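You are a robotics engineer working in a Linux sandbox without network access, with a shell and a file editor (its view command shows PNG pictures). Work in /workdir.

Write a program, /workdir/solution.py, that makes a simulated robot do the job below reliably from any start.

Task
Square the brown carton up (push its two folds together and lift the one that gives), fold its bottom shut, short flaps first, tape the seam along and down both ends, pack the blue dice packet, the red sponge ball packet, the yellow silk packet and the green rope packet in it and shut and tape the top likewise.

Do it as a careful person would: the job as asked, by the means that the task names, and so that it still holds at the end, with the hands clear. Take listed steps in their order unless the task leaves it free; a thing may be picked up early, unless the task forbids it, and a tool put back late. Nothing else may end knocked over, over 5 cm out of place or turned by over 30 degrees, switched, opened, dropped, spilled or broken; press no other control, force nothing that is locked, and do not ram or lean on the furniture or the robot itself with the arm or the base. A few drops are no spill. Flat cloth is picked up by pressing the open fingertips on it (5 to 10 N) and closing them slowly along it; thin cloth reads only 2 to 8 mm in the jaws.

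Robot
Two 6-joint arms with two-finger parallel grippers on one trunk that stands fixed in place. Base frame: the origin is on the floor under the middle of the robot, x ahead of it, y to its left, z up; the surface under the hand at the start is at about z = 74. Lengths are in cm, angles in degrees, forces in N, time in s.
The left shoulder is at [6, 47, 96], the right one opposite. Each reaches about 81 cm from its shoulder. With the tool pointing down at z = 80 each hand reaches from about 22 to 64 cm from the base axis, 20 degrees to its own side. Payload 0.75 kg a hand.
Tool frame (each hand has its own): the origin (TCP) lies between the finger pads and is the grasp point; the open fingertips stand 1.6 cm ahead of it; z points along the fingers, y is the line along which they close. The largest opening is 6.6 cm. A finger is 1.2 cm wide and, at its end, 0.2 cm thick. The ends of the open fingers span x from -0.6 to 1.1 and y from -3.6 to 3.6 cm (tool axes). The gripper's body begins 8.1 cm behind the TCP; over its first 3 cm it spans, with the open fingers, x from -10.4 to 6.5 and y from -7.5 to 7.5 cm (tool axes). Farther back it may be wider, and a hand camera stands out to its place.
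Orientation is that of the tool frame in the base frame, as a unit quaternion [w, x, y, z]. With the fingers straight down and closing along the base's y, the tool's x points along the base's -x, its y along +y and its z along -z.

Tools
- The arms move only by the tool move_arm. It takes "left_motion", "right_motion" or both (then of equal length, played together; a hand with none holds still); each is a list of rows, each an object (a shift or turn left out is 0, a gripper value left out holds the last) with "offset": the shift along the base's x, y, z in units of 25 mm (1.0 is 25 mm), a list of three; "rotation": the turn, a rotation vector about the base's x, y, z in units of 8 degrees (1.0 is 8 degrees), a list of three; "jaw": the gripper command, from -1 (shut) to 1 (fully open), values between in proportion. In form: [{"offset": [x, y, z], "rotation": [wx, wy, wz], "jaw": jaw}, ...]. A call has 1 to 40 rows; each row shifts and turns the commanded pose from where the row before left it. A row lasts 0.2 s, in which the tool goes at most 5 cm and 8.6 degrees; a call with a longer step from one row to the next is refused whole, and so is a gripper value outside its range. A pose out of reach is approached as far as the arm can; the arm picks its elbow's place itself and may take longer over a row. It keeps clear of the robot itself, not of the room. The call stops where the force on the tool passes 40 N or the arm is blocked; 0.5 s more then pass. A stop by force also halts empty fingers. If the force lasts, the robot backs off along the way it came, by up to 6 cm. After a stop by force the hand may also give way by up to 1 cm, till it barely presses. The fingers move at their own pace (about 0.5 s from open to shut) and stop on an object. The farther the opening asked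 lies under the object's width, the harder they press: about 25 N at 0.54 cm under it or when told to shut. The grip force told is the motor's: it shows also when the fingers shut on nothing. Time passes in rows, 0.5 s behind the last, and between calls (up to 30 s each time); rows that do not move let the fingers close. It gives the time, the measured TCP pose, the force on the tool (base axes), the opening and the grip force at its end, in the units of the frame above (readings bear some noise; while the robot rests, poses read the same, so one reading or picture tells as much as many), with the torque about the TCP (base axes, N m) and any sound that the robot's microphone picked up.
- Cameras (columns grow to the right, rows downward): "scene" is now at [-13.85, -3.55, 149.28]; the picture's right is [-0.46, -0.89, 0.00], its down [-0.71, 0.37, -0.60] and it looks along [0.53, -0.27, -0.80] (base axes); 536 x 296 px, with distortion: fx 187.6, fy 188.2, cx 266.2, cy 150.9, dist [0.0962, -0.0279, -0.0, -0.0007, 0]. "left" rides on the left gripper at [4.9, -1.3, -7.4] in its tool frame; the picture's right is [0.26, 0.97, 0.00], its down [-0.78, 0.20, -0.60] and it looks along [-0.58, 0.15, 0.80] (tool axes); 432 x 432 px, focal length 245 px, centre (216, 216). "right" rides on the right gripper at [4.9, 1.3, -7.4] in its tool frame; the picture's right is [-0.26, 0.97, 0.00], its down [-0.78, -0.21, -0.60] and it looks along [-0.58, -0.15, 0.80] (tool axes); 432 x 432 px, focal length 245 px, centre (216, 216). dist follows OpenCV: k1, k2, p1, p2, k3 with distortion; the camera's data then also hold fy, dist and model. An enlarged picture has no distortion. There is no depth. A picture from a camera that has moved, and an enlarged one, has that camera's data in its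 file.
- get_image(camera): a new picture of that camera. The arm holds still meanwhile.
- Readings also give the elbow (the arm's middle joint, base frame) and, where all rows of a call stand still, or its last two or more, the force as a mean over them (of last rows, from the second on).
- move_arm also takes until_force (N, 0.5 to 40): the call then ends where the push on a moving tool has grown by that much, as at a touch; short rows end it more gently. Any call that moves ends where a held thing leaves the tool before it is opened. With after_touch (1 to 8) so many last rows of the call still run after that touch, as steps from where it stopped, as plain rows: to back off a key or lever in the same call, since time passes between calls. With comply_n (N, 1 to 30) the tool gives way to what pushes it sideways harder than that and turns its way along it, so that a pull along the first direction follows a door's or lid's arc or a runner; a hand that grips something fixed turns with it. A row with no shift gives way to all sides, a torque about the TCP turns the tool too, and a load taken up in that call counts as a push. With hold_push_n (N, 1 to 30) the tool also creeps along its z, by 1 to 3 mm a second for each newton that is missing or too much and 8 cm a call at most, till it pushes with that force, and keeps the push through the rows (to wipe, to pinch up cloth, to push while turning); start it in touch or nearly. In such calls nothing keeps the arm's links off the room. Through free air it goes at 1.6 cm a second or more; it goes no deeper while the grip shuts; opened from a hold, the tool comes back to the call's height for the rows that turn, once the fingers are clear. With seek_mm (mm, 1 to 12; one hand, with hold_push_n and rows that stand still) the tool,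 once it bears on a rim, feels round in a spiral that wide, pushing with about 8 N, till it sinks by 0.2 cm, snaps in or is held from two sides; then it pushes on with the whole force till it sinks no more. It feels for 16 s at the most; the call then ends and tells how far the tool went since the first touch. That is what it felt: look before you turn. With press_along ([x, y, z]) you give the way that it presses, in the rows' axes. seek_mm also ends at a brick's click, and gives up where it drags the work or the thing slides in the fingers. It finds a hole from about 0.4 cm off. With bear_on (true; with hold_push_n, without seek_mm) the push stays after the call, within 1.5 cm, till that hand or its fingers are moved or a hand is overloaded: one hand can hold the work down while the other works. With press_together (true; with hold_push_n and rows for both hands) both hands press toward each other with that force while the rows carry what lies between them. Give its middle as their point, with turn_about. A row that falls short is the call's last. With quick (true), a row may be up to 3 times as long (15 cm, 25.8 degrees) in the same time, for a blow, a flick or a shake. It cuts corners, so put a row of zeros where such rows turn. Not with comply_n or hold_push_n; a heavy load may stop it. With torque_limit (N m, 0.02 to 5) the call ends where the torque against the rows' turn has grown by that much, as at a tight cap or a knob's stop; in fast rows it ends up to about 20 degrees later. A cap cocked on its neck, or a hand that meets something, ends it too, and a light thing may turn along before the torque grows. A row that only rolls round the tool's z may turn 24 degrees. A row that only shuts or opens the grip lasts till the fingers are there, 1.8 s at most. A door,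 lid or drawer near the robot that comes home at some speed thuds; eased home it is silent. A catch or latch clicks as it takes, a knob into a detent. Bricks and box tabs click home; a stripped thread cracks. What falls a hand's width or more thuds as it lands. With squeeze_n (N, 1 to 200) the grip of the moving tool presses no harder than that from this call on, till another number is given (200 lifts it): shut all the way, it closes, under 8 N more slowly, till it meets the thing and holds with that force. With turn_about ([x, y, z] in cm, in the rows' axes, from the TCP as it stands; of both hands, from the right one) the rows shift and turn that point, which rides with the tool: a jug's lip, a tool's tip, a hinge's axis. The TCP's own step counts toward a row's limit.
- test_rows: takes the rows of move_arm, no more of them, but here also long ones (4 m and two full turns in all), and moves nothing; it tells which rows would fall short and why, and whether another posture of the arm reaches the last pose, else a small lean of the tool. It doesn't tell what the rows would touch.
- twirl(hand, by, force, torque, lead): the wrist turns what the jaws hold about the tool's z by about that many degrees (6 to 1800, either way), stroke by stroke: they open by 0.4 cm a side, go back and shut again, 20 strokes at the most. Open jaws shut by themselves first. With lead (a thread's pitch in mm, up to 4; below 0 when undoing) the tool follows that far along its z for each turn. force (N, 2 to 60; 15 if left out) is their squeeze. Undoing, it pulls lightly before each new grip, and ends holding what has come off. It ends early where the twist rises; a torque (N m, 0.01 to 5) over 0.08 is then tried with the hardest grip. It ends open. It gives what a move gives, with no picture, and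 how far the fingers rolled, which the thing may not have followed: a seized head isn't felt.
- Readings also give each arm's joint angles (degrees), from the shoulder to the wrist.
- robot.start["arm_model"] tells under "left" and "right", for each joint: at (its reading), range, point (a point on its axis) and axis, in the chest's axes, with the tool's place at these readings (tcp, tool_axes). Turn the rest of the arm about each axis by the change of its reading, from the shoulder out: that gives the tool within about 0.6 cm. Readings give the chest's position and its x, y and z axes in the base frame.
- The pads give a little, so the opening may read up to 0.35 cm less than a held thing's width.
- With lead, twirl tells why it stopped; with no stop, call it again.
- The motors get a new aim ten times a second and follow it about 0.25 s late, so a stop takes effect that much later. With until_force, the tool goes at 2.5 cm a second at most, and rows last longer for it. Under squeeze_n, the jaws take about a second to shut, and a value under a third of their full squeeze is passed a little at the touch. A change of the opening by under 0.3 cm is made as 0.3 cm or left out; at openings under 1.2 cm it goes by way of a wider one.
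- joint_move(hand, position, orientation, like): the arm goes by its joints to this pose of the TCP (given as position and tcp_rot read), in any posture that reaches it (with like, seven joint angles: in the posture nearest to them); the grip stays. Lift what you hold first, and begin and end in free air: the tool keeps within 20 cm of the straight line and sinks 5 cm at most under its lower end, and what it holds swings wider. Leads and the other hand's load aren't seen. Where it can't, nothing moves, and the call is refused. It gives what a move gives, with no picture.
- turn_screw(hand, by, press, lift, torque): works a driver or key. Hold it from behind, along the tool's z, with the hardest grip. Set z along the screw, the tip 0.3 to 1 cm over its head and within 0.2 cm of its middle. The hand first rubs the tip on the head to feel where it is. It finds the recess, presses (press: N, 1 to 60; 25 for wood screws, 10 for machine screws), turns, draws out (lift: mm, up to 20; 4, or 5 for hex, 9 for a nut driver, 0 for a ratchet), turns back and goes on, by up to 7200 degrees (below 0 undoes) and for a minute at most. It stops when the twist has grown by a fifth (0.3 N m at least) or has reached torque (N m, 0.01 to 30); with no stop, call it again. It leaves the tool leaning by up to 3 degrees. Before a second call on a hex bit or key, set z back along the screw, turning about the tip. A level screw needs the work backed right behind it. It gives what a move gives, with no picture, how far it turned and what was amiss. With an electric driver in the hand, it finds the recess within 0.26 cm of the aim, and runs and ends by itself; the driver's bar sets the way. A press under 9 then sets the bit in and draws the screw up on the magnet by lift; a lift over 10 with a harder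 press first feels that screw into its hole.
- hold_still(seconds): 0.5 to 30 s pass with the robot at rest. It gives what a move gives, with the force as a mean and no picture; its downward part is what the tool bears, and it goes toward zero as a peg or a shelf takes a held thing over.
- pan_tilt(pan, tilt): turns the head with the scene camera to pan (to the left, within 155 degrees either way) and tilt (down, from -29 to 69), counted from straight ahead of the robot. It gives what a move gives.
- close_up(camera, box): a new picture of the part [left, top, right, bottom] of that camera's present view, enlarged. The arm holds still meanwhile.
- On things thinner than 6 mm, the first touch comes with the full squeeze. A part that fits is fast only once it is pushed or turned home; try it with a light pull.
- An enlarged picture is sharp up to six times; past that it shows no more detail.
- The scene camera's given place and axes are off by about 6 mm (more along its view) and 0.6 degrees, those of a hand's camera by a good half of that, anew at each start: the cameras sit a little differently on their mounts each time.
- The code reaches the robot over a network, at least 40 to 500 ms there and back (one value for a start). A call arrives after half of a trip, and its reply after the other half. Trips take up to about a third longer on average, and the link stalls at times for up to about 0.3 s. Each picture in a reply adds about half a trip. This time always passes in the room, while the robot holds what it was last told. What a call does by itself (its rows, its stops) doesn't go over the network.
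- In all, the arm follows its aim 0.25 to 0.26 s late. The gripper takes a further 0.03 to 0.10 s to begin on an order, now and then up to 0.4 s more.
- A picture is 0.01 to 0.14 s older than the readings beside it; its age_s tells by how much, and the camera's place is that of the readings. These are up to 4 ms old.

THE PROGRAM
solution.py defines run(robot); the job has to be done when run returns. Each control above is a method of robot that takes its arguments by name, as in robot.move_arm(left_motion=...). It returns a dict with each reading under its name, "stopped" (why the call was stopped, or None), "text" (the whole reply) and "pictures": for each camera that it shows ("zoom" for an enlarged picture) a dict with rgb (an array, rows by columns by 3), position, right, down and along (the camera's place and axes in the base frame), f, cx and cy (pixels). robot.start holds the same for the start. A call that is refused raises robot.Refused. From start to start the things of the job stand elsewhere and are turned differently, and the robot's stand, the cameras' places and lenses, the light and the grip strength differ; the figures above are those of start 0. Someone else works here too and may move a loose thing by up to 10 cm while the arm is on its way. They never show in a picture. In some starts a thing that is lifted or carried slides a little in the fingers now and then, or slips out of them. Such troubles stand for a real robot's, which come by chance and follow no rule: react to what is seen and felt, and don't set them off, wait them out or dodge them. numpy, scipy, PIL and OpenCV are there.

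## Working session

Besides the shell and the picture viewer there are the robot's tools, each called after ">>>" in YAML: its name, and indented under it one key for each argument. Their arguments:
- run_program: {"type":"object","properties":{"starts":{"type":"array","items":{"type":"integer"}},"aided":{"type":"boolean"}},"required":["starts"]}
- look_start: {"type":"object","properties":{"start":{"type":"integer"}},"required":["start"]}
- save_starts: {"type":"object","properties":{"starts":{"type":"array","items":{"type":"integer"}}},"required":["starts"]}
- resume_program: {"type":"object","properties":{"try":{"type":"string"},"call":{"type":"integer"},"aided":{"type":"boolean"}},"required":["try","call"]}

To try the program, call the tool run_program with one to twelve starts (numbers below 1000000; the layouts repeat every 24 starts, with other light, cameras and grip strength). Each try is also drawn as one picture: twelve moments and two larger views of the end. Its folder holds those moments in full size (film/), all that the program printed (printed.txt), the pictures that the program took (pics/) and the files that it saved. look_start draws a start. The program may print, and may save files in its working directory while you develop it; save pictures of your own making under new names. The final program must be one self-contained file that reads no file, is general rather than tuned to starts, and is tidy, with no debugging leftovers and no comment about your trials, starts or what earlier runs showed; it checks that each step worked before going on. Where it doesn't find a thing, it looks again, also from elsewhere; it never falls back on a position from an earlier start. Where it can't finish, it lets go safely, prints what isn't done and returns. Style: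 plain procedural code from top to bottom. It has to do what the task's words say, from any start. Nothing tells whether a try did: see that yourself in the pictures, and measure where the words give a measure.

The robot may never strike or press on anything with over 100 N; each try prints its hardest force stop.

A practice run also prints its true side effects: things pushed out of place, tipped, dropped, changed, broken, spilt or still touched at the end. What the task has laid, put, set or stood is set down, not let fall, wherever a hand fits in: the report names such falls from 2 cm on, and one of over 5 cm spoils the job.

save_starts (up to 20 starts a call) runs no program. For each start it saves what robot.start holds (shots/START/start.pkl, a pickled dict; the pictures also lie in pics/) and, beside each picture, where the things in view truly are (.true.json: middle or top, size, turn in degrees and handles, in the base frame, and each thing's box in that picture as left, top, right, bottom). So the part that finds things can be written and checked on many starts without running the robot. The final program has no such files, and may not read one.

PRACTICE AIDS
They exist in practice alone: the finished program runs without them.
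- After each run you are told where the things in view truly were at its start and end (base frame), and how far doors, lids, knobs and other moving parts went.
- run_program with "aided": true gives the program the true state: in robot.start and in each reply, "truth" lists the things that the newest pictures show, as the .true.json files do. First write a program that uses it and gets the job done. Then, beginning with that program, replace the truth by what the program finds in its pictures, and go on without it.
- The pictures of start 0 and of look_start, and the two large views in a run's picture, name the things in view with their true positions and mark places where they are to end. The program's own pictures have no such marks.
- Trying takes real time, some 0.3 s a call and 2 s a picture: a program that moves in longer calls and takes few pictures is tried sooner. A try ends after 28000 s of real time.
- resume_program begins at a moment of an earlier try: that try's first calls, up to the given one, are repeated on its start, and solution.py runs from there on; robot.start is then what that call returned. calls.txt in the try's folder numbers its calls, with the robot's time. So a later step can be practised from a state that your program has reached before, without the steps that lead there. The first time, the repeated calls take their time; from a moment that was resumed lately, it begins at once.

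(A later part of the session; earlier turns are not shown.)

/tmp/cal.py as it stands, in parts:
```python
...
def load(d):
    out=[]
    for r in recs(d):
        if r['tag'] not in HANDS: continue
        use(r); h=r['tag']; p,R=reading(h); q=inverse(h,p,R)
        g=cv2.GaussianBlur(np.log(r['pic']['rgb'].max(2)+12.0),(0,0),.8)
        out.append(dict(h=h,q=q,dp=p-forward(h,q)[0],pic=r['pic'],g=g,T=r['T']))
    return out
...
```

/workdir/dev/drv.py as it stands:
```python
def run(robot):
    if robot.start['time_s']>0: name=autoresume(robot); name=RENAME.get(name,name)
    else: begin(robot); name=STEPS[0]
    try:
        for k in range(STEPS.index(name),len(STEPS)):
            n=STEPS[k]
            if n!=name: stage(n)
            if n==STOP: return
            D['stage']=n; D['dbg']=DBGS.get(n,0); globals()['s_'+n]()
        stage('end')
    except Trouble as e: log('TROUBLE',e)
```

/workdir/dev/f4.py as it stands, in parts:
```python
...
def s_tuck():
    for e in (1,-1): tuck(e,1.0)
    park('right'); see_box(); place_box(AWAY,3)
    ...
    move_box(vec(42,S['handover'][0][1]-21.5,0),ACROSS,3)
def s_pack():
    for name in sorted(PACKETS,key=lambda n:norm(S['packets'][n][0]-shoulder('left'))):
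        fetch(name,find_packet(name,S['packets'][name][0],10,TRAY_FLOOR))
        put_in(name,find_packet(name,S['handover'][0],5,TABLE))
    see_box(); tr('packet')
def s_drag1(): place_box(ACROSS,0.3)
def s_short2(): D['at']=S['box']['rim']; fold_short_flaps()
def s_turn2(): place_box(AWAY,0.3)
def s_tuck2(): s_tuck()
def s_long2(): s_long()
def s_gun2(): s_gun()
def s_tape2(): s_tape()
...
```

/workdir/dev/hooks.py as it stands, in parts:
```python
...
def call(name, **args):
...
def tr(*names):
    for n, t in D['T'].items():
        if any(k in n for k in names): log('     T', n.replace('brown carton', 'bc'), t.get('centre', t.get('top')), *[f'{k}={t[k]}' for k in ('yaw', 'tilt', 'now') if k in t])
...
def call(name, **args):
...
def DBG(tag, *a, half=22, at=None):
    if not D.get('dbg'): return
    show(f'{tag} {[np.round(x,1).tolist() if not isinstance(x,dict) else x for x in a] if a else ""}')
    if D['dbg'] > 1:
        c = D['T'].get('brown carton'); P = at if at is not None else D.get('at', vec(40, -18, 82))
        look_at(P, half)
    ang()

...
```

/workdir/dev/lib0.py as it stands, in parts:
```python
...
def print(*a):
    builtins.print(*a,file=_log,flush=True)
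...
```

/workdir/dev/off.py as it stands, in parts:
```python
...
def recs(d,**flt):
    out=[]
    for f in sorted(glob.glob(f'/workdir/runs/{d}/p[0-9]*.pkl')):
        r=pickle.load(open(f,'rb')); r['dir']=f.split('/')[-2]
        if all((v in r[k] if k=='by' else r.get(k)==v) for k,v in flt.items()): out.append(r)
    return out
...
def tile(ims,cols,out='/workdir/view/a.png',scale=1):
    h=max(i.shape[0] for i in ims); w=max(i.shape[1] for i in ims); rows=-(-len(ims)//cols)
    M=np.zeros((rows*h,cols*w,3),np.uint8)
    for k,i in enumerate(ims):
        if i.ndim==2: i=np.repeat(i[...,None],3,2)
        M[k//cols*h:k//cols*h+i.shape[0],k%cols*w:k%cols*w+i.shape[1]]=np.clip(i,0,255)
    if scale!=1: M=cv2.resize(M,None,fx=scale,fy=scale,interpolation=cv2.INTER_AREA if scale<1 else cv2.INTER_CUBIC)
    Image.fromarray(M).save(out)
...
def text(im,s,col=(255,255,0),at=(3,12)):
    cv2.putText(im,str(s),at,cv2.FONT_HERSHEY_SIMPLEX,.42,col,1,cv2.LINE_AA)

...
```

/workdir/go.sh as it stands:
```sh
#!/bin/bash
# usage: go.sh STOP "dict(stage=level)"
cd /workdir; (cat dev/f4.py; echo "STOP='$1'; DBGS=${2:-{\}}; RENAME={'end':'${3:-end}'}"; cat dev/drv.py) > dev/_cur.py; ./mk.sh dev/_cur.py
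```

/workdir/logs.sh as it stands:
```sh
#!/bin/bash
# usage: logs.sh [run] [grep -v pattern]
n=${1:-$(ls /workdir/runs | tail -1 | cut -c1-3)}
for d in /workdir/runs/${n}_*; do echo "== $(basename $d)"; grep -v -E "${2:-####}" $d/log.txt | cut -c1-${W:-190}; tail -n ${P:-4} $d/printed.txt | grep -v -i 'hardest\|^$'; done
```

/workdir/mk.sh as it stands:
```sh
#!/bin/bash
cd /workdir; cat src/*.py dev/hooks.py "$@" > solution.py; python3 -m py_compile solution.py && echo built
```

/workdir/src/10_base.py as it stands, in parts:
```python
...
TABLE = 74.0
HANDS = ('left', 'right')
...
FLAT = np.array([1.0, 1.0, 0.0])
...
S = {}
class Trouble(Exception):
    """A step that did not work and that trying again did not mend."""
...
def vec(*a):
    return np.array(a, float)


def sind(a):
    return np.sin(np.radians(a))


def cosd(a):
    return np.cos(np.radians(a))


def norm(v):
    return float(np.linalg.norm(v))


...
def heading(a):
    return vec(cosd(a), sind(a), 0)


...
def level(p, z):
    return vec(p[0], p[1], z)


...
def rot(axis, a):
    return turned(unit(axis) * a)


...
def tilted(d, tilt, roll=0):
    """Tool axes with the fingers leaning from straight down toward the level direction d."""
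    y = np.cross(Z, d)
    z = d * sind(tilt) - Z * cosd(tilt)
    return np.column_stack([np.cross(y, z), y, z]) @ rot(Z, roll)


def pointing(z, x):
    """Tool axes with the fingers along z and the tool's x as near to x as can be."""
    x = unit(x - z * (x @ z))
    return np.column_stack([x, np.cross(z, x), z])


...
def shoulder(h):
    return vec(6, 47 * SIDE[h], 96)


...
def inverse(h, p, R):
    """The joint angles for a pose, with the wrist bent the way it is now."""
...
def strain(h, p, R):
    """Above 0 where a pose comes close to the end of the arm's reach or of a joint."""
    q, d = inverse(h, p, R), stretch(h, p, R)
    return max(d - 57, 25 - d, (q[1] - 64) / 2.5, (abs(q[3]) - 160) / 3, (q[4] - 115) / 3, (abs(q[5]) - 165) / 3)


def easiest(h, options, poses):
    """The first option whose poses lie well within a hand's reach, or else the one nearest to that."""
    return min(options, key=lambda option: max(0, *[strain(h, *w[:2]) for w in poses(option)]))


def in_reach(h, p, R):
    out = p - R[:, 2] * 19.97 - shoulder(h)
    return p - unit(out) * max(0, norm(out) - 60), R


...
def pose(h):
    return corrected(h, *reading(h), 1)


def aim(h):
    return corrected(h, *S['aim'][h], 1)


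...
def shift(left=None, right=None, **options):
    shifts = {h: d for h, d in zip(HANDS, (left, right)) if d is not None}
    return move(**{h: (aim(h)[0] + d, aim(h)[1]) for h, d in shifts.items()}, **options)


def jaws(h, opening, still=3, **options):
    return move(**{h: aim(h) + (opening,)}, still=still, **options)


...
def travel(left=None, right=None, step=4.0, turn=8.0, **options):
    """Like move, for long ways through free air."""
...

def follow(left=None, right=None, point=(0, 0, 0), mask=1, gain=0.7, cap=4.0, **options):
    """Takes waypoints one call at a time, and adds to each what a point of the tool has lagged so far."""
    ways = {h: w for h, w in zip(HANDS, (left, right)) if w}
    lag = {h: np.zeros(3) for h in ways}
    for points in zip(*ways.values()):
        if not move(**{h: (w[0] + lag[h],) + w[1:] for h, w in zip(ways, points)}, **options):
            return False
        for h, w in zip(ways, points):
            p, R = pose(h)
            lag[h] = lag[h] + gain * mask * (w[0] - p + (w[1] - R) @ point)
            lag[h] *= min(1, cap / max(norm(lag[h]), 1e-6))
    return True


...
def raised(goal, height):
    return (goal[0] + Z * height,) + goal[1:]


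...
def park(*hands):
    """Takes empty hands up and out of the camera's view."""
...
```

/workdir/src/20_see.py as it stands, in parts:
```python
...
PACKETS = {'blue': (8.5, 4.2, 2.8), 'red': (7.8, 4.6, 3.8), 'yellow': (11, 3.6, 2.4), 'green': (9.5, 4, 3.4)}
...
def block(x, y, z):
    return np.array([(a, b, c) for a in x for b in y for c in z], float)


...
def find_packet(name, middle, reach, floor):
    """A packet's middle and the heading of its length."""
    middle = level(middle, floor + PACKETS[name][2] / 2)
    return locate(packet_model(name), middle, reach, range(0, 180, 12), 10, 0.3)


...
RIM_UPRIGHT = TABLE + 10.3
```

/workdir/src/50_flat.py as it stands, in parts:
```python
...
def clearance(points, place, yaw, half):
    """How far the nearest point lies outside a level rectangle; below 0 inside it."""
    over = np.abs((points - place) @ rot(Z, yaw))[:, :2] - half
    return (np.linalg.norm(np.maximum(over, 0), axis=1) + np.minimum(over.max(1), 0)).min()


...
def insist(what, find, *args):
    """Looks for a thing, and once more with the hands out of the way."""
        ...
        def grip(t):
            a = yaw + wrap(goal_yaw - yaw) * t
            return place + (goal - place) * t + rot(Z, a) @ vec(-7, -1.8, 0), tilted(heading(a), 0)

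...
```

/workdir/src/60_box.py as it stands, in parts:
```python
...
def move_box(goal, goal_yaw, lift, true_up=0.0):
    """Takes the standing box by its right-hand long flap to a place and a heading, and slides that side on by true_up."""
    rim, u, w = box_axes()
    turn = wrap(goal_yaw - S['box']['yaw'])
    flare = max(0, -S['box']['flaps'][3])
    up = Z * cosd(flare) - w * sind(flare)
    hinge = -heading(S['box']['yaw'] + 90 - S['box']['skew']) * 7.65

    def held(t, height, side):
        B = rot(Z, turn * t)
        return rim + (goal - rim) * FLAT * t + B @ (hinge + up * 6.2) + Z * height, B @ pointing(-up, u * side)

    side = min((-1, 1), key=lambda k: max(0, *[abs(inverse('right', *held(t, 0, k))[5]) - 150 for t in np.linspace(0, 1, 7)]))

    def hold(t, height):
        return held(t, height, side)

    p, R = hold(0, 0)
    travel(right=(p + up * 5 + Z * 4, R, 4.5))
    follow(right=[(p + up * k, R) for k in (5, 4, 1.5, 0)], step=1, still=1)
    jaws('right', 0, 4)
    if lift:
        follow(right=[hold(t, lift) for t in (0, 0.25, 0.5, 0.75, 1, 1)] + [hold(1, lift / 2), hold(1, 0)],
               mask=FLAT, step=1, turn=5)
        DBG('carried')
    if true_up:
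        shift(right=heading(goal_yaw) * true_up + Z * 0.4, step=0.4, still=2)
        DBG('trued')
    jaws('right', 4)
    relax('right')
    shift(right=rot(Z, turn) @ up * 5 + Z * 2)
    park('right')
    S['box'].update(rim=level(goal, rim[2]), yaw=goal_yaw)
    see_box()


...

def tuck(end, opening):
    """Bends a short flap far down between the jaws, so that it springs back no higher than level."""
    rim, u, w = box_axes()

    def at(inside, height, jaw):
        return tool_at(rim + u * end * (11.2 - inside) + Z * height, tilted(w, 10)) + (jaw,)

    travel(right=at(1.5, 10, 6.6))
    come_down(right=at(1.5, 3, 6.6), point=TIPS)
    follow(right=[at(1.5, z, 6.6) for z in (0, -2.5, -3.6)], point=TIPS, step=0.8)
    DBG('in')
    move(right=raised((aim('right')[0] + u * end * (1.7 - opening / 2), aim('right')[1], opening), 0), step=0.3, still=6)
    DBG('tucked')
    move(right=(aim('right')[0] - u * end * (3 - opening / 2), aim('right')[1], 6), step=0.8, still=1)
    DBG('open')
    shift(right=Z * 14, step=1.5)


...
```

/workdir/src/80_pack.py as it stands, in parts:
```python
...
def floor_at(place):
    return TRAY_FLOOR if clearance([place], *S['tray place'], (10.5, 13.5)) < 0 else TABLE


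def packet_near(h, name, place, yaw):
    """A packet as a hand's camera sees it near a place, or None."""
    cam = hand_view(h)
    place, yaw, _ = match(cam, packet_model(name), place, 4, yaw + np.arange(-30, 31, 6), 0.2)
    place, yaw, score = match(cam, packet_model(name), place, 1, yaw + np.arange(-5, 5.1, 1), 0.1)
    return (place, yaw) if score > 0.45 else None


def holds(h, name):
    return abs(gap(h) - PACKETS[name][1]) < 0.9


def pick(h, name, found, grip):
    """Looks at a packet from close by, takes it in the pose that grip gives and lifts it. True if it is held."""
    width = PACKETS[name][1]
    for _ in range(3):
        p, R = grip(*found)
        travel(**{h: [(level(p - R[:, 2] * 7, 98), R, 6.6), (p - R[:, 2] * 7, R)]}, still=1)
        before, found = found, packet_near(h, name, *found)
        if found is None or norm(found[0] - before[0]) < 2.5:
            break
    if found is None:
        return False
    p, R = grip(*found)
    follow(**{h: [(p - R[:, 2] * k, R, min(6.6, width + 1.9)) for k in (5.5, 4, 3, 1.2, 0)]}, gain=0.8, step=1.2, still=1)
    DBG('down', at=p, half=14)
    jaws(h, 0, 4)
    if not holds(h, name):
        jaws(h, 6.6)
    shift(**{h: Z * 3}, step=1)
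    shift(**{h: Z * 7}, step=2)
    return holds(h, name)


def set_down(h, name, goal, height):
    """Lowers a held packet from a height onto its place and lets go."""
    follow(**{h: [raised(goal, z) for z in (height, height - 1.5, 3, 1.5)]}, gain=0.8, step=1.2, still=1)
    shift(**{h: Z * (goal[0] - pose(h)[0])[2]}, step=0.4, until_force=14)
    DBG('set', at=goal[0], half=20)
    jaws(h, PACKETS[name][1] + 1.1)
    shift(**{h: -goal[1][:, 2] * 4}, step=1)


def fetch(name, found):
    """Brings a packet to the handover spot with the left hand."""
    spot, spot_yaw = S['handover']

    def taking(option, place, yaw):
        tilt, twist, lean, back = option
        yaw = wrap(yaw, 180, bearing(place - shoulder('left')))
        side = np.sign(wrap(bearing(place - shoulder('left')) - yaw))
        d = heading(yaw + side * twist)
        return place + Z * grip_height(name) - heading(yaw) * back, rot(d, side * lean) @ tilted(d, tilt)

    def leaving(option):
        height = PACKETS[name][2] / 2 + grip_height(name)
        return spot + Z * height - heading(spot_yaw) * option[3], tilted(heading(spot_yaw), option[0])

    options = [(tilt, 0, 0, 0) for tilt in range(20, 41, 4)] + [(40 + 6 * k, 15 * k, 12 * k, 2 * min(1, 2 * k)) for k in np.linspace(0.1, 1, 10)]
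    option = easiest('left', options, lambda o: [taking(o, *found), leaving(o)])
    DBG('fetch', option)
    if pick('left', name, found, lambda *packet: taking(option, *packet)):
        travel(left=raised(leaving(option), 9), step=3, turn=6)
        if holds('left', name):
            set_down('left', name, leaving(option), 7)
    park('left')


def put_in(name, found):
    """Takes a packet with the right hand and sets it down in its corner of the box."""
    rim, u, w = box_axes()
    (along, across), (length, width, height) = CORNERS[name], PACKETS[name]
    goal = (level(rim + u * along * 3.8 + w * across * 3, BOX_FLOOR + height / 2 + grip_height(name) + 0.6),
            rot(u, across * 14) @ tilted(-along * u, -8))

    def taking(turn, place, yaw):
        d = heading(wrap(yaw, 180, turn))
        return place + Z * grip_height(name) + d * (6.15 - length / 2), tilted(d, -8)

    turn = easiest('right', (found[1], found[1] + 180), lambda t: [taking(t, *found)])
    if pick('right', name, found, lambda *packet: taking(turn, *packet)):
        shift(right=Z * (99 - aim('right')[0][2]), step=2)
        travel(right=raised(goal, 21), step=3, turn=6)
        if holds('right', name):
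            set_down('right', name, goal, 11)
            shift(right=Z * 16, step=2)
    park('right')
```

View /workdir/view/a.png

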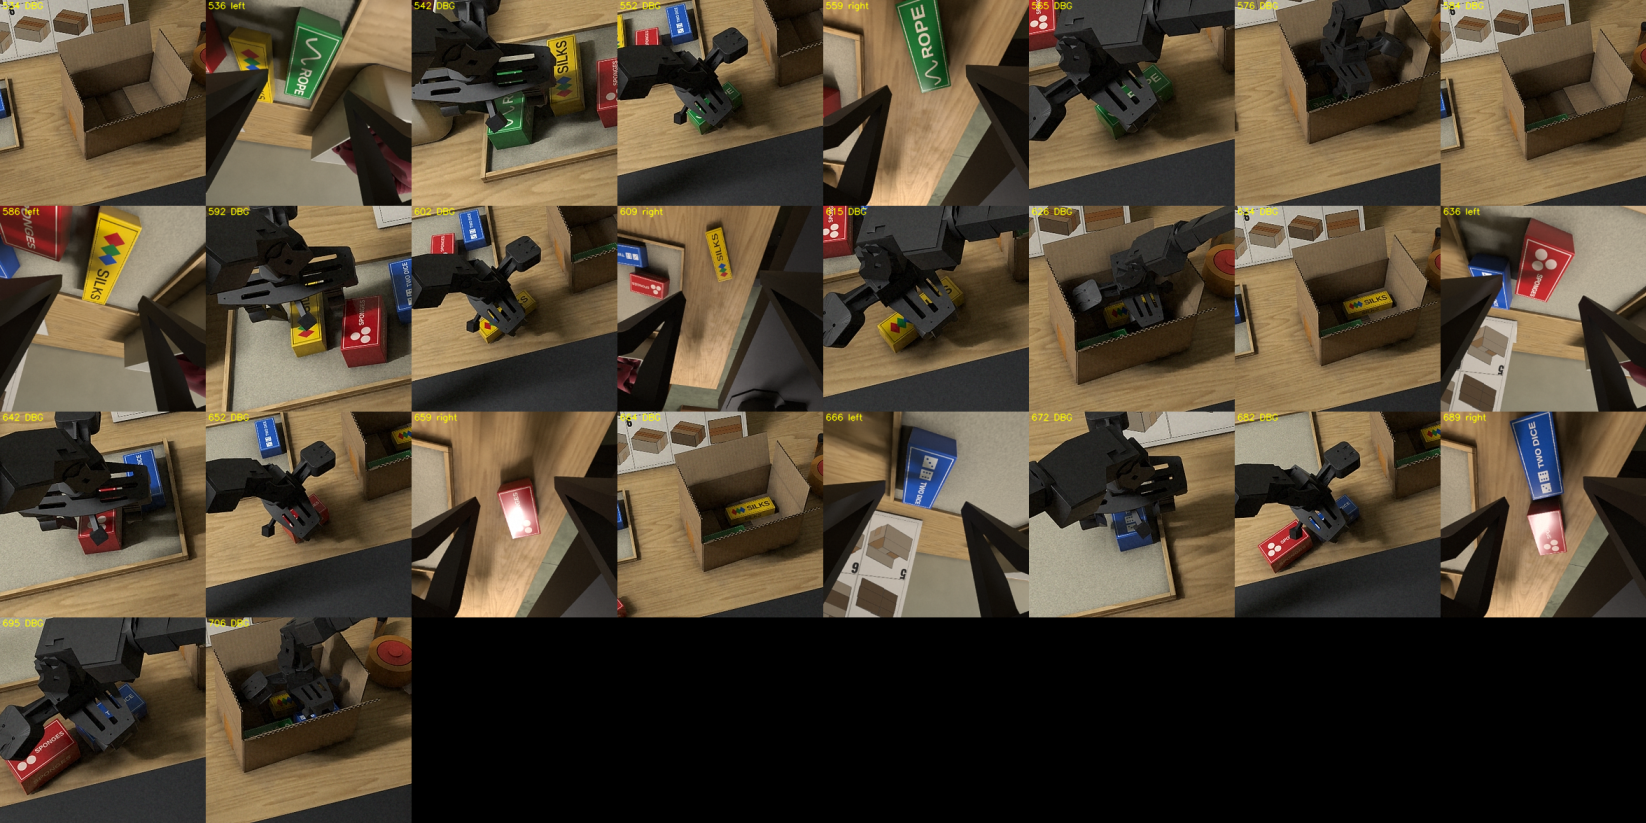

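```bash
cd /workdir && python3 - <<'EOF'
s=open('src/80_pack.py').read()
a=s.index("def pick("); b=s.index("def set_down")
s=s[:a]+'''def pick(h, name, found, grip):
    """Looks at a packet from close by, takes it in the pose that grip gives and lifts it. True if it is held."""
    def back(k, aside=0.0):
        p, R = grip(*found)
        return p - R[:, 2] * k + R[:, 0] * aside, R, min(6.6, PACKETS[name][1] + 1.9)

    travel(**{h: [(level(back(8)[0], 97),) + back(8)[1:], back(8, 2.5)]}, still=1)
    seen = packet_near(h, name, *found)
    if seen is None or norm(seen[0] - found[0]) > 2.5:
        return False
    found = seen
    follow(**{h: [back(k) for k in (6.5, 5.5, 4.5)]}, gain=0.8, step=1.2, still=1)
    seen = packet_near(h, name, *found)
    if seen is None or abs((seen[0] - found[0]) @ back(0)[1][:, 1]) > 0.8 or norm(seen[0] - found[0]) > 1.8:
        return False
    lag = aim(h)[0] - pose(h)[0]
    follow(**{h: [(back(k)[0] + lag,) + back(k)[1:] for k in (3, 1.2, 0)]}, point=-back(0)[1].T @ lag * 0, gain=0, step=1.2, still=1)
    DBG('down', at=found[0], half=14)
    jaws(h, 0, 4)
    if not holds(h, name):
        jaws(h, 6.6)
    shift(**{h: Z * 3}, step=1)
    shift(**{h: Z * 7}, step=2)
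    return holds(h, name)


'''+s[b:]
s=s.replace("""    lag = aim(h)[0] - pose(h)[0]
    follow(**{h: [(back(k)[0] + lag,) + back(k)[1:] for k in (3, 1.2, 0)]}, point=-back(0)[1].T @ lag * 0, gain=0, step=1.2, still=1)
""","""    follow(**{h: [back(k) for k in (3, 1.2, 0)]}, gain=0.8, step=1.2, still=1, lagging=True)
""")
s=s.replace("""            shift(right=Z * 16, step=2)
    park('right')
""","""            shift(right=Z * 16, step=2)
            S['packed'].add(name)
    park('right')
""")
s+='''

def room_by_box(p, R):
    """How far a hand's body stays clear of the open box and its flaps."""
    body = p + block((-10.4, -2, 6.5), (-7.5, 0, 7.5), (-8.1, -11)) @ R.T
    low = np.vstack([body[body[:, 2] < RIM_UPRIGHT + 8.5], p + R @ vec(0, 5, 0), p - R @ vec(0, 5, 0)])
    return clearance(low, S['box']['rim'], S['box']['yaw'], (11.5, 12))


def look_for_packet(name, place):
    """Finds a packet near a place, or else anywhere on the table."""
    found = find_packet(name, place, 11, floor_at(place)) or insist(
        f'the {name} packet', find_packet, name, vec(44, -5, 0), (26, 38), TABLE)
    if floor_at(found[0]) != floor_at(place):
        found = find_packet(name, found[0], 3, floor_at(found[0])) or found
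    return found


def pack():
    for name in sorted(PACKETS, key=lambda n: norm(S['packets'][n][0] - shoulder('left'))):
        place = S['packets'][name][0]
        for _ in range(8):
            if name in S['packed']:
                break
            place, yaw = look_for_packet(name, place)
            straight = place, tilted(heading(yaw), 0)
            if floor_at(place) == TABLE and strain('right', *straight) < -0.3 and room_by_box(*straight) > -1:
                put_in(name, (place, yaw))
            elif fetch(name, (place, yaw)):
                place = S['handover'][0]
        if name not in S['packed']:
            raise Trouble(f'I cannot get the {name} packet into the box')
'''
s=s.replace("""    if pick('left', name, found, lambda *packet: taking(option, *packet)):
        travel(left=raised(leaving(option), 9), step=3, turn=6)
        if holds('left', name):
            set_down('left', name, leaving(option), 7)
    park('left')
""","""    held = pick('left', name, found, lambda *packet: taking(option, *packet))
    if held:
        travel(left=raised(leaving(option), 9), step=3, turn=6)
        if holds('left', name):
            set_down('left', name, leaving(option), 7)
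    park('left')
    return held
""")
open('src/80_pack.py','w').write(s)
s=open('src/10_base.py').read()
s=s.replace("mask=1, gain=0.7, cap=4.0, **options):","mask=1, gain=0.7, cap=4.0, lagging=False, **options):")
s=s.replace("    lag = {h: np.zeros(3) for h in ways}\n    for points in zip","    lag = {h: (aim(h)[0] - pose(h)[0]) * lagging for h in ways}\n    for points in zip")
s=s.replace("norm(out) - 60)","norm(out) - 59.5)")
open('src/10_base.py','w').write(s)
s=open('dev/f4.py').read()
a=s.index("def s_pack():"); b=s.index("def s_drag1")
s=s[:a]+'''def s_pack():
    S.setdefault('tray place',(vec(48.3,14,74.6),0)); S.setdefault('packed',set()); pack(); see_box(); tr('packet')
'''+s[b:]
s=s.replace("def s_tuck2(): s_tuck()","""def s_tuck2():
    for e in (1,-1): tuck(e,1.0,True)
    park('right'); see_box(); tr('packet')""")
open('dev/f4.py','w').write(s)
s=open('src/60_box.py').read()
s=s.replace("def tuck(end, opening):","def tuck(end, opening, packed=False):")
open('src/60_box.py','w').write(s)
EOF
./go.sh tuck2 "dict(short2=2)"
```

```text
built
```

>>> resume_program:
  try: "082_start4"
  call: 531
  aided: true

```text
start 4: the program ran to its end; ended at 1444 s after 322 calls; force stops 0; side effects: none; picture: runs/084_start4/film.png
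truly, at the start (base frame, cm): blue dice packet middle [50.9, 4.5, 76.0], turned 3.0 degrees; brown carton inside top [34.7, -18.7, 81.8], turned -8.0 degrees; red sponge ball packet middle [45.3, 11.0, 76.5], turned -2.0 degrees; yellow silk packet middle [50.3, 17.6, 75.8], turned 2.0 degrees; green rope packet middle [46.2, 23.8, 76.3], turned -3.0 degrees; brown carton left bottom flap middle [30.7, -22.3, 74.8], turned to 0.0 degrees (shut 90.0, open 0.0); brown carton front bottom flap middle [34.1, -23.1, 74.2], turned to 0.0 degrees (shut 90.0, open 0.0); brown carton left wall middle [31.8, -13.9, 74.8], turned to 2.0 degrees (shut 90.0, open 0.0); brown carton back bottom flap middle [49.0, -25.1, 75.1], turned to 0.0 degrees (shut 90.0, open 0.0); brown carton back wall middle [50.2, -16.3, 75.1], turned to 178.0 degrees (shut 90.0, open 0.0); brown carton left top flap middle [33.0, -5.4, 74.8], turned to 0.0 degrees (shut 90.0, open 0.0); brown carton front top flap middle [36.5, -5.5, 74.2], turned to 0.0 degrees (shut 90.0, open 0.0); brown carton back top flap middle [51.3, -7.5, 75.1], turned to 0.0 degrees (shut 90.0, open 0.0); red tape gun middle [44.4, -43.8, 76.9], turned 17.0 degrees; stock tray middle [48.3, 14.0, 74.6], turned 0.0 degrees; carton leaflet middle [74.7, -12.8, 87.3], turned -89.0 degrees
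truly, at the end (base frame, cm): brown carton middle [32.1, -14.7, 79.2], turned 93.0 degrees; blue dice packet middle [36.1, -20.1, 76.1], turned -88.0 degrees; brown carton inside top [39.8, -14.3, 74.8], turned 93.0 degrees; red sponge ball packet middle [42.3, -9.0, 76.7], turned 89.0 degrees; yellow silk packet middle [42.6, -18.5, 76.0], turned -90.0 degrees; green rope packet middle [35.6, -10.0, 76.4], turned 87.0 degrees; red tape gun middle [45.2, -51.3, 76.9], turned 17.0 degrees; brown carton left top flap middle [40.3, -22.4, 86.1], turned to 55.8 degrees (shut 90.0, open 0.0); brown carton left wall middle [40.5, -25.5, 79.3], turned to 90.5 degrees (shut 90.0, open 0.0); brown carton front top flap middle [30.1, -14.8, 87.5], turned to -31.8 degrees (shut 90.0, open 0.0); red t-shirt middle [59.4, 42.7, 79.0], its own corners (two of the hem, then the upper outer ends) [[55.1, 32.8, 74.6], [56.9, 36.0, 74.5], [63.4, 33.0, 77.4], [61.9, 33.0, 74.8]], the middle of its top edge [61.6, 48.5, 82.3], 12% lying open; washing basket middle [60.0, 43.0, 78.2], turned -180.0 degrees; brown carton left bottom flap middle [40.3, -21.7, 74.6], turned to 89.9 degrees (shut 90.0, open 0.0)
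truly, parts that move: brown carton left bottom flap turns from 90 (shut) to 0 (open) degrees: 0 at the start, 0 to 93.6 on the way, 89.9 at the end; brown carton front bottom flap turns from 90 (shut) to 0 (open) degrees: 0 at the start, 0 to 90.4 on the way, 90.2 at the end; brown carton left wall turns from 90 (shut) to 0 (open) degrees: 2 at the start, 2 to 90.5 on the way, 90.5 at the end; brown carton back bottom flap turns from 90 (shut) to 0 (open) degrees: 0 at the start, 0 to 89.7 on the way, 89.7 at the end; brown carton back wall turns from 90 (shut) to 0 (open) degrees: 178 at the start, 89.5 to 178 on the way, 89.5 at the end; brown carton left top flap turns from 90 (shut) to 0 (open) degrees: 0 at the start, 0 to 106.8 on the way, 55.8 at the end; brown carton front top flap turns from 90 (shut) to 0 (open) degrees: 0 at the start, -34.3 to 0 on the way, -31.8 at the end; brown carton back top flap turns from 90 (shut) to 0 (open) degrees: 0 at the start, -27.3 to 0 on the way, -27.2 at the end
```

```bash
cd /workdir && W=190 ./logs.sh "" 'heard: rip|err' | tail -32; python3 - <<'EOF'
exec(open('/workdir/dev/off.py').read())
R=[r for r in recs('084*') if r['stage'] in ('drag1','short2','turn2')]
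ims=[]
for r in R:
    im=r['pic']['rgb'][:,60:476].copy(); text(im,f"{r['n']} {r['stage']}"); ims.append(im)
tile(ims,5,scale=.75)
EOF
```

```text
[782] box [ 39.9 -13.6  84.3] -87 [  0.   -0.  -27.3 -31.8] skew 1 tilt 90 z 79.2
[782] #### ck short2 t=1326.2
[787] short [{'left': 41, 'right': 41}] t=1336.7 | l p[39.2  0.5 90.8] e[-0.1  0.1 -0.5] a0.6 F[ 2.5 -1.4  3.8] g6.0 | r p[ 40.5 -27.6  90.8] e[0.2 0.6 0.4] a1.7 F[1.3 0.3 5. ] g6.0
[788]      A bbf=90 btf=-27 bw=90 fbf=90 ftf=-32 lbf=90 ltf=0 lw=90 rbf=90 rtf=-0 rw=90 [32.3, -14.0, 79.2] 93.0 90
[791] 16  t=1340.8 | l p[40.1 -1.9 90.4] e[ 0.8  1.3 -1.1] a1.7 F[-11.1  16.    1.6] g6.0 | r p[ 40.9 -25.2  90.5] e[ 0.3 -0.4  0.2] a1.9 F[-5.5 -4.4  3.2] g6.0
[792]      A bbf=90 btf=-27 bw=90 fbf=90 ftf=-32 lbf=90 ltf=9 lw=90 rbf=90 rtf=14 rw=90 [32.3, -14.1, 79.2] 93.0 90
[795] 48  t=1345.3 | l p[40.  -4.3 88.3] e[ 1.8  2.  -1.3] a2.5 F[-8.7 17.9  4.4] g6.01 | r p[ 40.8 -22.6  88.9] e[ 1.1 -0.9  0.5] a1.5 F[ 3.3 -6.2  6.4] g6.0
[796]      A bbf=90 btf=-27 bw=90 fbf=90 ftf=-32 lbf=90 ltf=48 lw=90 rbf=90 rtf=49 rw=90 [32.1, -14.6, 79.2] 93.0 90
[799] 84  t=1349.8 | l p[40.  -6.2 86.7] e[ 1.5  1.2 -0.4] a1.6 F[-5.8 12.3  7.9] g6.02 | r p[ 40.6 -20.5  86.8] e[ 1.2 -0.3  0.7] a1.0 F[ 4.2 -2.7  7.7] g6.02
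[800]      A bbf=90 btf=-27 bw=90 fbf=90 ftf=-32 lbf=90 ltf=85 lw=90 rbf=90 rtf=86 rw=90 [32.2, -14.7, 79.2] 93.0 90
[802] 112  t=1353.2 | l p[39.2 -6.2 84.5] e[-0.4 -0.3  0. ] a0.6 F[ 2.  -4.6  7.2] g6.0 | r p[ 40.4 -20.5  85. ] e[0.2 1.  0.9] a1.5 F[2.8 1.4 6.9] g6.0
[803]      A bbf=90 btf=-27 bw=90 fbf=90 ftf=-32 lbf=90 ltf=107 lw=90 rbf=90 rtf=116 rw=90 [32.2, -14.7, 79.3] 93.0 90
[808] box [ 39.8 -14.3  84.3] -87 [ 55.8  65.  -27.2 -31.8] skew 0 tilt 90 z 81.8
[808] #### ck turn2 t=1362.7
[810]   >> right row 1 (row 1: joint 6 at its end ; short by 1.2 cm and 1.0 degrees)
[812]   >> right row 2 (row 2: joint 6 at its end ; short by 0.9 cm and 0.0 degrees)
[817] box [ 39.7 -14.3  84.3] -87 [ 55.8  65.  -27.2 -31.8] skew 0 tilt 90 z 79.2
[818]   >> right row 14 (row 14: joint 6 at its end ; short by 0.3 cm and 1.0 degrees)
[819]   >> right row 1 (row 1: joint 6 at its end ; short by 0.6 cm and 1.0 degrees)
[821]   >> right row 2 (row 2: joint 6 at its end ; short by 0.9 cm and 1.0 degrees)
[826] box [ 39.7 -14.3  84.3] -87 [ 55.8  65.  -27.2 -31.8] skew 0 tilt 90 z 79.2
[828]   >> right row 1 (row 1: joint 6 at its end ; short by 1.2 cm and 1.0 degrees)
[830]   >> right row 2 (row 2: joint 6 at its end ; short by 0.8 cm and 1.0 degrees)
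[835] box [ 39.7 -14.3  84.3] -87 [ 55.8  65.  -27.2 -31.8] skew 0 tilt 90 z 79.2
[837]   >> right row 2 (row 2: joint 6 at its end ; short by 1.2 cm and 1.0 degrees)
[839]   >> right row 2 (row 2: joint 6 at its end ; short by 1.0 cm and 1.0 degrees)
[844] box [ 39.7 -14.3  84.3] -87 [ 55.8  65.  -27.2 -31.8] skew 0 tilt 90 z 79.2
[845]   >> right row 14 (row 14: joint 6 at its end ; short by 0.3 cm and 1.0 degrees)
[846]   >> right row 1 (row 1: joint 6 at its end ; short by 0.5 cm and 1.0 degrees)
[848]   >> right row 2 (row 2: joint 6 at its end ; short by 1.0 cm and 1.0 degrees)
[853] box [ 39.7 -14.3  84.3] -87 [ 55.8  65.  -27.2 -31.8] skew 0 tilt 90 z 79.2
[853] #### ck tuck2 t=1443.2
```

View /workdir/view/a.png

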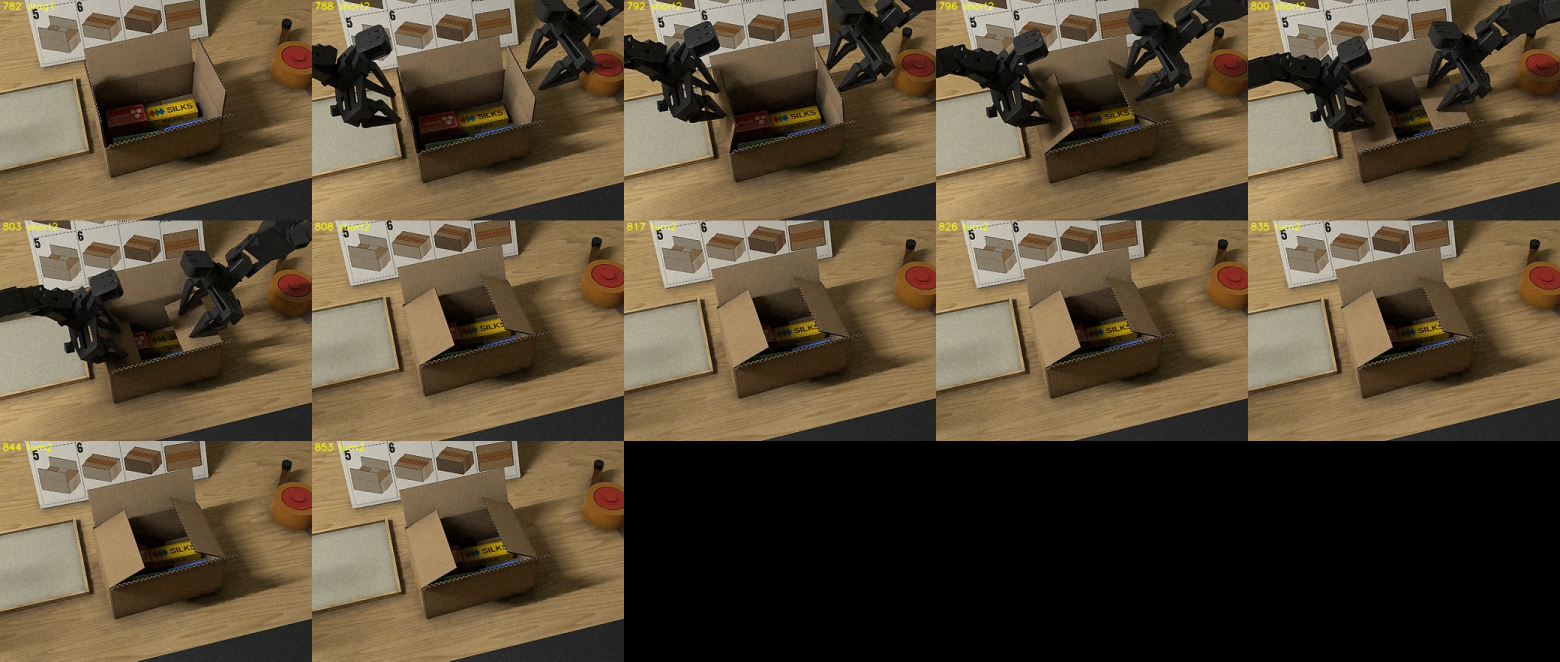

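```bash
cd /workdir && cat > /tmp/a.py <<'EOF'
exec(open('/workdir/dev/off.py').read())
S['reply']={h+'_joint angles':[0,0,0,0,0,50,0] for h in HANDS}
np.set_printoptions(precision=0)
for y in (-13.5,-22,-35):
 for flare in (32,15,0):
  for side in (-1,1):
    print(y,flare,side,end=' ')
    for yaw in (-86,-60,-35,-10):
        u=heading(yaw); w=np.cross(Z,u); up=Z*cosd(flare)-w*sind(flare)
        print(inverse('right',vec(40.5,y,84.3)-w*7.65+up*6.2,pointing(-up,u*side))[3:],end=' ')
    print()
EOF
python3 /tmp/a.py; grep -n "joint 6" runs/084*/calls.txt | head -3; python3 -c "
import pickle,glob
r=pickle.load(open('/workdir/runs/084_start4/p0817.pkl','rb'));print(r['reply']['right_joint angles'])"
```

```text
-13.5 32 -1 [ -42.   46. -178.] [-35.  23. 144.] [30. 21. 45.] [42. 42.  2.] 
-13.5 32 1 [-42.  46.   2.] [-35.  23. -36.] [  30.   21. -135.] [  42.   42. -178.] 
-13.5 15 -1 [-15.  53. 153.] [ -7.  44. 115.] [ 6. 44. 71.] [14. 51. 33.] 
-13.5 15 1 [-15.  53. -27.] [ -7.  44. -65.] [   6.   44. -109.] [  14.   51. -147.] 
-13.5 0 -1 [ -0.  66. 137.] [  0.  65. 107.] [-0. 64. 77.] [ 0. 66. 48.] 
-13.5 0 1 [ -0.  66. -43.] [  0.  65. -73.] [  -0.   64. -103.] [   0.   66. -132.] 
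-22 32 -1 [ -45.   39. -180.] [-21.  18. 120.] [42. 28. 19.] [ 42.  49. -11.] 
-22 32 1 [-45.  39.   0.] [-21.  18. -60.] [  42.   28. -161.] [ 42.  49. 169.] 
-22 15 -1 [-15.  47. 145.] [ -4.  41. 101.] [10. 43. 55.] [17. 52. 19.] 
-22 15 1 [-15.  47. -35.] [ -4.  41. -79.] [  10.   43. -125.] [  17.   52. -161.] 
-22 0 -1 [  0.  61. 128.] [ 0. 60. 97.] [-0. 61. 67.] [ 0. 62. 38.] 
-22 0 1 [  0.  61. -52.] [  0.  60. -83.] [  -0.   61. -113.] [   0.   62. -142.] 
-35 32 -1 [-40.  28. 157.] [34. 24. 37.] [ 45.  45. -11.] [ 37.  61. -28.] 
-35 32 1 [-40.  28. -23.] [  34.   24. -143.] [ 45.  45. 169.] [ 37.  61. 152.] 
-35 15 -1 [ -9.  42. 121.] [ 7. 42. 68.] [17. 48. 25.] [18. 57. -4.] 
-35 15 1 [ -9.  42. -59.] [   7.   42. -112.] [  17.   48. -155.] [ 18.  57. 176.] 
-35 0 -1 [ -0.  58. 109.] [ 0. 58. 76.] [ 0. 58. 46.] [ 0. 60. 18.] 
-35 0 1 [ -0.  58. -71.] [   0.   58. -104.] [   0.   58. -134.] [   0.   60. -162.] 
[-8.4, -26.7, 0.0, 121.0, -0.7, 88.7, -6.0]
```

```bash
cd /workdir && python3 - <<'EOF'
s=open('src/60_box.py').read()
a=s.index("    flare = max(0, -S['box']['flaps'][3])"); b=s.index("    jaws('right', 0, 4)\n    if lift:")
s=s[:a]+'''    flare = max(0, -S['box']['flaps'][3])
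    out, up = (Z * cosd(a) - w * sind(a) for a in (flare, min(flare, 15)))
    hinge = -heading(S['box']['yaw'] + 90 - S['box']['skew']) * 7.65

    def held(t, height, side):
        B = rot(Z, turn * t)
        return rim + (goal - rim) * FLAT * t + B @ (hinge + up * 6.2) + Z * height, B @ pointing(-up, u * side)

    side = easiest('right', (-1, 1), lambda k: [held(t, 0, k) for t in np.linspace(0, 1, 7)])

    def hold(t, height):
        return held(t, height, side)

    R = hold(0, 0)[1]
    travel(right=(rim + hinge + out * 11.2 + Z * 4, R, 4.5))
    follow(right=[(rim + hinge + out * (6.2 + k), R) for k in (5, 4, 1.5, 0)], step=1, still=1)
'''+s[b:]
s=s.replace("shift(right=rot(Z, turn) @ up * 5 + Z * 2)","shift(right=rot(Z, turn) @ out * 5 + Z * 2)")
s=s.replace("""opening), 0), step=0.3, still=6)
    DBG('tucked')
""","""opening), 0), step=0.3, still=6,
         squeeze_n=10 if packed else 200)
    DBG('tucked')
    if packed:
        call('hold_still', seconds=20)
        DBG('held')
""").replace("aim('right')[1], 6), step=0.8, still=1)","aim('right')[1], 6), step=0.8, still=1, squeeze_n=200)")
open('src/60_box.py','w').write(s)
EOF
./go.sh gun2 "dict(tuck2=2,long2=2)"
```

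```text
built
```

>>> resume_program:
  try: "084_start4"
  call: 808
  aided: true

```text
start 4: the program ran to its end; ended at 1543 s after 96 calls; force stops 0; side effects: post carton back top is still touched; post carton front top is still touched; picture: runs/085_start4/film.png
truly, at the start (base frame, cm): blue dice packet middle [50.9, 4.5, 76.0], turned 3.0 degrees; brown carton inside top [34.7, -18.7, 81.8], turned -8.0 degrees; red sponge ball packet middle [45.3, 11.0, 76.5], turned -2.0 degrees; yellow silk packet middle [50.3, 17.6, 75.8], turned 2.0 degrees; green rope packet middle [46.2, 23.8, 76.3], turned -3.0 degrees; brown carton left bottom flap middle [30.7, -22.3, 74.8], turned to 0.0 degrees (shut 90.0, open 0.0); brown carton front bottom flap middle [34.1, -23.1, 74.2], turned to 0.0 degrees (shut 90.0, open 0.0); brown carton left wall middle [31.8, -13.9, 74.8], turned to 2.0 degrees (shut 90.0, open 0.0); brown carton back bottom flap middle [49.0, -25.1, 75.1], turned to 0.0 degrees (shut 90.0, open 0.0); brown carton back wall middle [50.2, -16.3, 75.1], turned to 178.0 degrees (shut 90.0, open 0.0); brown carton left top flap middle [33.0, -5.4, 74.8], turned to 0.0 degrees (shut 90.0, open 0.0); brown carton front top flap middle [36.5, -5.5, 74.2], turned to 0.0 degrees (shut 90.0, open 0.0); brown carton back top flap middle [51.3, -7.5, 75.1], turned to 0.0 degrees (shut 90.0, open 0.0); red tape gun middle [44.4, -43.8, 76.9], turned 17.0 degrees; stock tray middle [48.3, 14.0, 74.6], turned 0.0 degrees; carton leaflet middle [74.7, -12.8, 87.3], turned -89.0 degrees
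truly, at the end (base frame, cm): brown carton middle [36.2, -22.3, 79.2], turned 163.0 degrees; green rope packet middle [32.9, -17.4, 76.4], turned 158.0 degrees; brown carton right top flap middle [31.3, -12.8, 83.8], turned to 92.2 degrees (shut 90.0, open 0.0); brown carton front top flap middle [37.3, -18.6, 84.3], turned to 90.5 degrees (shut 90.0, open 0.0); brown carton back top flap middle [39.5, -11.2, 84.3], turned to 90.5 degrees (shut 90.0, open 0.0); brown carton right wall middle [27.7, -11.7, 79.2], turned to 89.7 degrees (shut 90.0, open 0.0); brown carton left top flap middle [45.5, -17.0, 83.7], turned to 92.4 degrees (shut 90.0, open 0.0); brown carton back wall middle [40.6, -7.6, 79.2], turned to 90.3 degrees (shut 90.0, open 0.0); brown carton left bottom flap middle [45.5, -17.0, 74.5], turned to 89.7 degrees (shut 90.0, open 0.0); stock tray middle [48.5, 13.8, 74.6], turned 1.0 degrees; red tape gun middle [45.2, -51.3, 76.9], turned 17.0 degrees; carton leaflet middle [74.7, -12.8, 87.3], turned -89.0 degrees
truly, parts that move: brown carton left bottom flap turns from 90 (shut) to 0 (open) degrees: 0 at the start, 0 to 93.6 on the way, 89.7 at the end; brown carton front bottom flap turns from 90 (shut) to 0 (open) degrees: 0 at the start, 0 to 90.4 on the way, 90 at the end; brown carton left wall turns from 90 (shut) to 0 (open) degrees: 2 at the start, 2 to 90.5 on the way, 89.7 at the end; brown carton back bottom flap turns from 90 (shut) to 0 (open) degrees: 0 at the start, 0 to 90 on the way, 90 at the end; brown carton back wall turns from 90 (shut) to 0 (open) degrees: 178 at the start, 89.5 to 178 on the way, 90.3 at the end; brown carton left top flap turns from 90 (shut) to 0 (open) degrees: 0 at the start, 0 to 146.6 on the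 way, 92.4 at the end; brown carton front top flap turns from 90 (shut) to 0 (open) degrees: 0 at the start, -34.3 to 90.5 on the way, 90.5 at the end; brown carton back top flap turns from 90 (shut) to 0 (open) degrees: 0 at the start, -27.3 to 90.5 on the way, 90.5 at the end
```

```bash
cd /workdir && W=190 ./logs.sh "" 'heard: rip|err' | sed -E 's/\| l p.*\| r/| r/; s/ (bbf|fbf|lbf|rbf|bw|lw|rw)=[-0-9]+//g'; python3 - <<'EOF'
exec(open('/workdir/dev/off.py').read())
R=[r for r in recs('085*')]
ims=[]
for r in R:
    im=r['pic']['rgb'][:,100:436].copy(); text(im,f"{r['n']} {r['stage']}"); ims.append(im)
tile(ims,6,scale=.75)
EOF
```

```text
== 085_start4
[808] 084_start4 turn2 0.12
[828] box [ 40.  -14.1  84.3] -12 [ 55.6  61.8 -27.2 -26.6] skew 0 tilt 90 z 79.2
[828] #### ck tuck2 t=1394.2
[836] in  t=1407.8 | r p[ 49.6 -16.   82.4] e[0.4 0.5 0.7] a1.1 F[1.8 2.5 6.4] g6.6
[837]      A btf=-27 ftf=-27 ltf=128 rtf=62 [38.4, -21.6, 79.2] 168.0 90
[838] tucked  t=1411.3 | r p[ 50.4 -16.3  81.6] e[ 0.1  0.4 -0. ] a2.1 F[-11.3  -6.3   1.8] g3.28
[839]      A btf=-27 ftf=-27 ltf=146 rtf=62 [39.0, -21.8, 79.2] 168.0 90
[840] held  t=1432.4 | r p[ 50.4 -16.3  81.6] e[ 0.1  0.4 -0.1] a2.1 F[-6.  -4.6  3. ] g3.18
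[841]      A btf=-27 ftf=-27 ltf=147 rtf=62 [39.1, -21.8, 79.2] 168.0 90
[842]   MOVED blue dice packet [ 45.3 -19.3  76.1] [44.3, -19.4, 76.1] hand 6 ['s_tuck2', 'tuck', 'move', 'call']
[842] open  t=1434.6 | r p[ 48.1 -16.4  80.3] e[ 0.2 -0.2 -1.3] a3.3 F[16.1  9.8 -0.6] g6.02
[843]      A btf=-27 ftf=-27 ltf=131 rtf=62 [38.1, -21.7, 79.2] 168.0 90
[852] in  t=1449.6 | r p[ 30.7 -12.1  82.4] e[0.4 0.5 0.8] a1.1 F[2.2 2.2 6.1] g6.6
[853]      A btf=-27 ftf=-27 ltf=89 rtf=126 [37.8, -21.8, 79.2] 168.0 90
[854] tucked  t=1452.8 | r p[ 29.6 -12.3  81.8] e[0.6 0.1 0.1] a1.8 F[3.3 6.5 1. ] g4.63
[855]      A btf=-27 ftf=-27 ltf=89 rtf=134 [36.7, -21.8, 79.2] 169.0 90
[856] held  t=1474.0 | r p[ 29.6 -12.3  81.8] e[0.6 0.  0.1] a1.6 F[ 1.6  2.1 -0.1] g4.63
[857]      A btf=-27 ftf=-27 ltf=89 rtf=134 [36.7, -21.9, 79.2] 169.0 90
[858] open  t=1476.1 | r p[ 31.2 -12.5  82. ] e[-0.3  0.4  0.4] a1.9 F[-8.  -6.6  4.1] g6.06
[859]      A btf=-27 ftf=-27 ltf=89 rtf=126 [37.6, -22.1, 79.2] 169.0 90
[863] box [ 39.3 -14.7  84.3] -11 [ 88.7  81.3 -27.2 -27. ] skew 0 tilt 90 z 79.2
[863]      T blue dice packet [43.9, -19.7, 76.1] yaw=-12.0 tilt=0
[863]      T red sponge ball packet [34.6, -11.0, 76.6] yaw=165.0 tilt=0
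[863]      T yellow silk packet [44.0, -13.1, 75.9] yaw=-15.0 tilt=0
[863]      T green rope packet [34.0, -17.7, 76.4] yaw=163.0 tilt=0
[863] #### ck long2 t=1484.2
[868] long  t=1494.9 | r p[ 37.7 -28.2  90.8] e[0.4 0.6 0.7] a1.3 F[1.5 0.  4.7] g0.0
[869]      A btf=-27 ftf=-27 ltf=89 rtf=81 [37.8, -22.2, 79.2] 169.0 90
[875] (1.6, 5)  t=1503.3 | r p[ 39.3 -22.2  90.8] e[ 0.5 -0.7 -0.1] a2.0 F[-9.2 -9.6  4.4] g0.0
[876]      A btf=23 ftf=15 ltf=89 rtf=81 [37.7, -22.4, 79.3] 168.0 90
[879] (3.7, 3.8)  t=1508.2 | r p[ 39.4 -19.1  89.8] e[ 1.2 -0.9  0.3] a1.9 F[-0.8 -8.6  5.6] g0.0
[880]      A btf=39 ftf=50 ltf=89 rtf=87 [36.4, -22.2, 79.2] 164.0 90
[885] (4.5, -0.3)  t=1516.0 | r p[ 40.3 -18.8  86.5] e[1.3 1.  2.3] a1.3 F[ 3.6 -0.8 19.3] g0.0
[886]      A btf=90 ftf=90 ltf=91 rtf=90 [36.2, -22.3, 79.2] 163.0 90
[898] held  t=1534.1 | r p[ 40.1 -18.8  86.5] e[1.1 1.  2.3] a1.4 F[ 0.8  0.3 18.8] g0.0
[899]      A btf=90 ftf=90 ltf=92 rtf=92 [36.2, -22.3, 79.2] 163.0 90
[903] alone  t=1542.9 | r p[ 27.7 -49.4 104.5] e[0.7 0.6 0.5] a1.7 F[ 8.5 -0.9  1.9] g6.6
[904]      A btf=90 ftf=90 ltf=92 rtf=92 [36.2, -22.3, 79.2] 163.0 90
[904] #### ck gun2 t=1542.9
```

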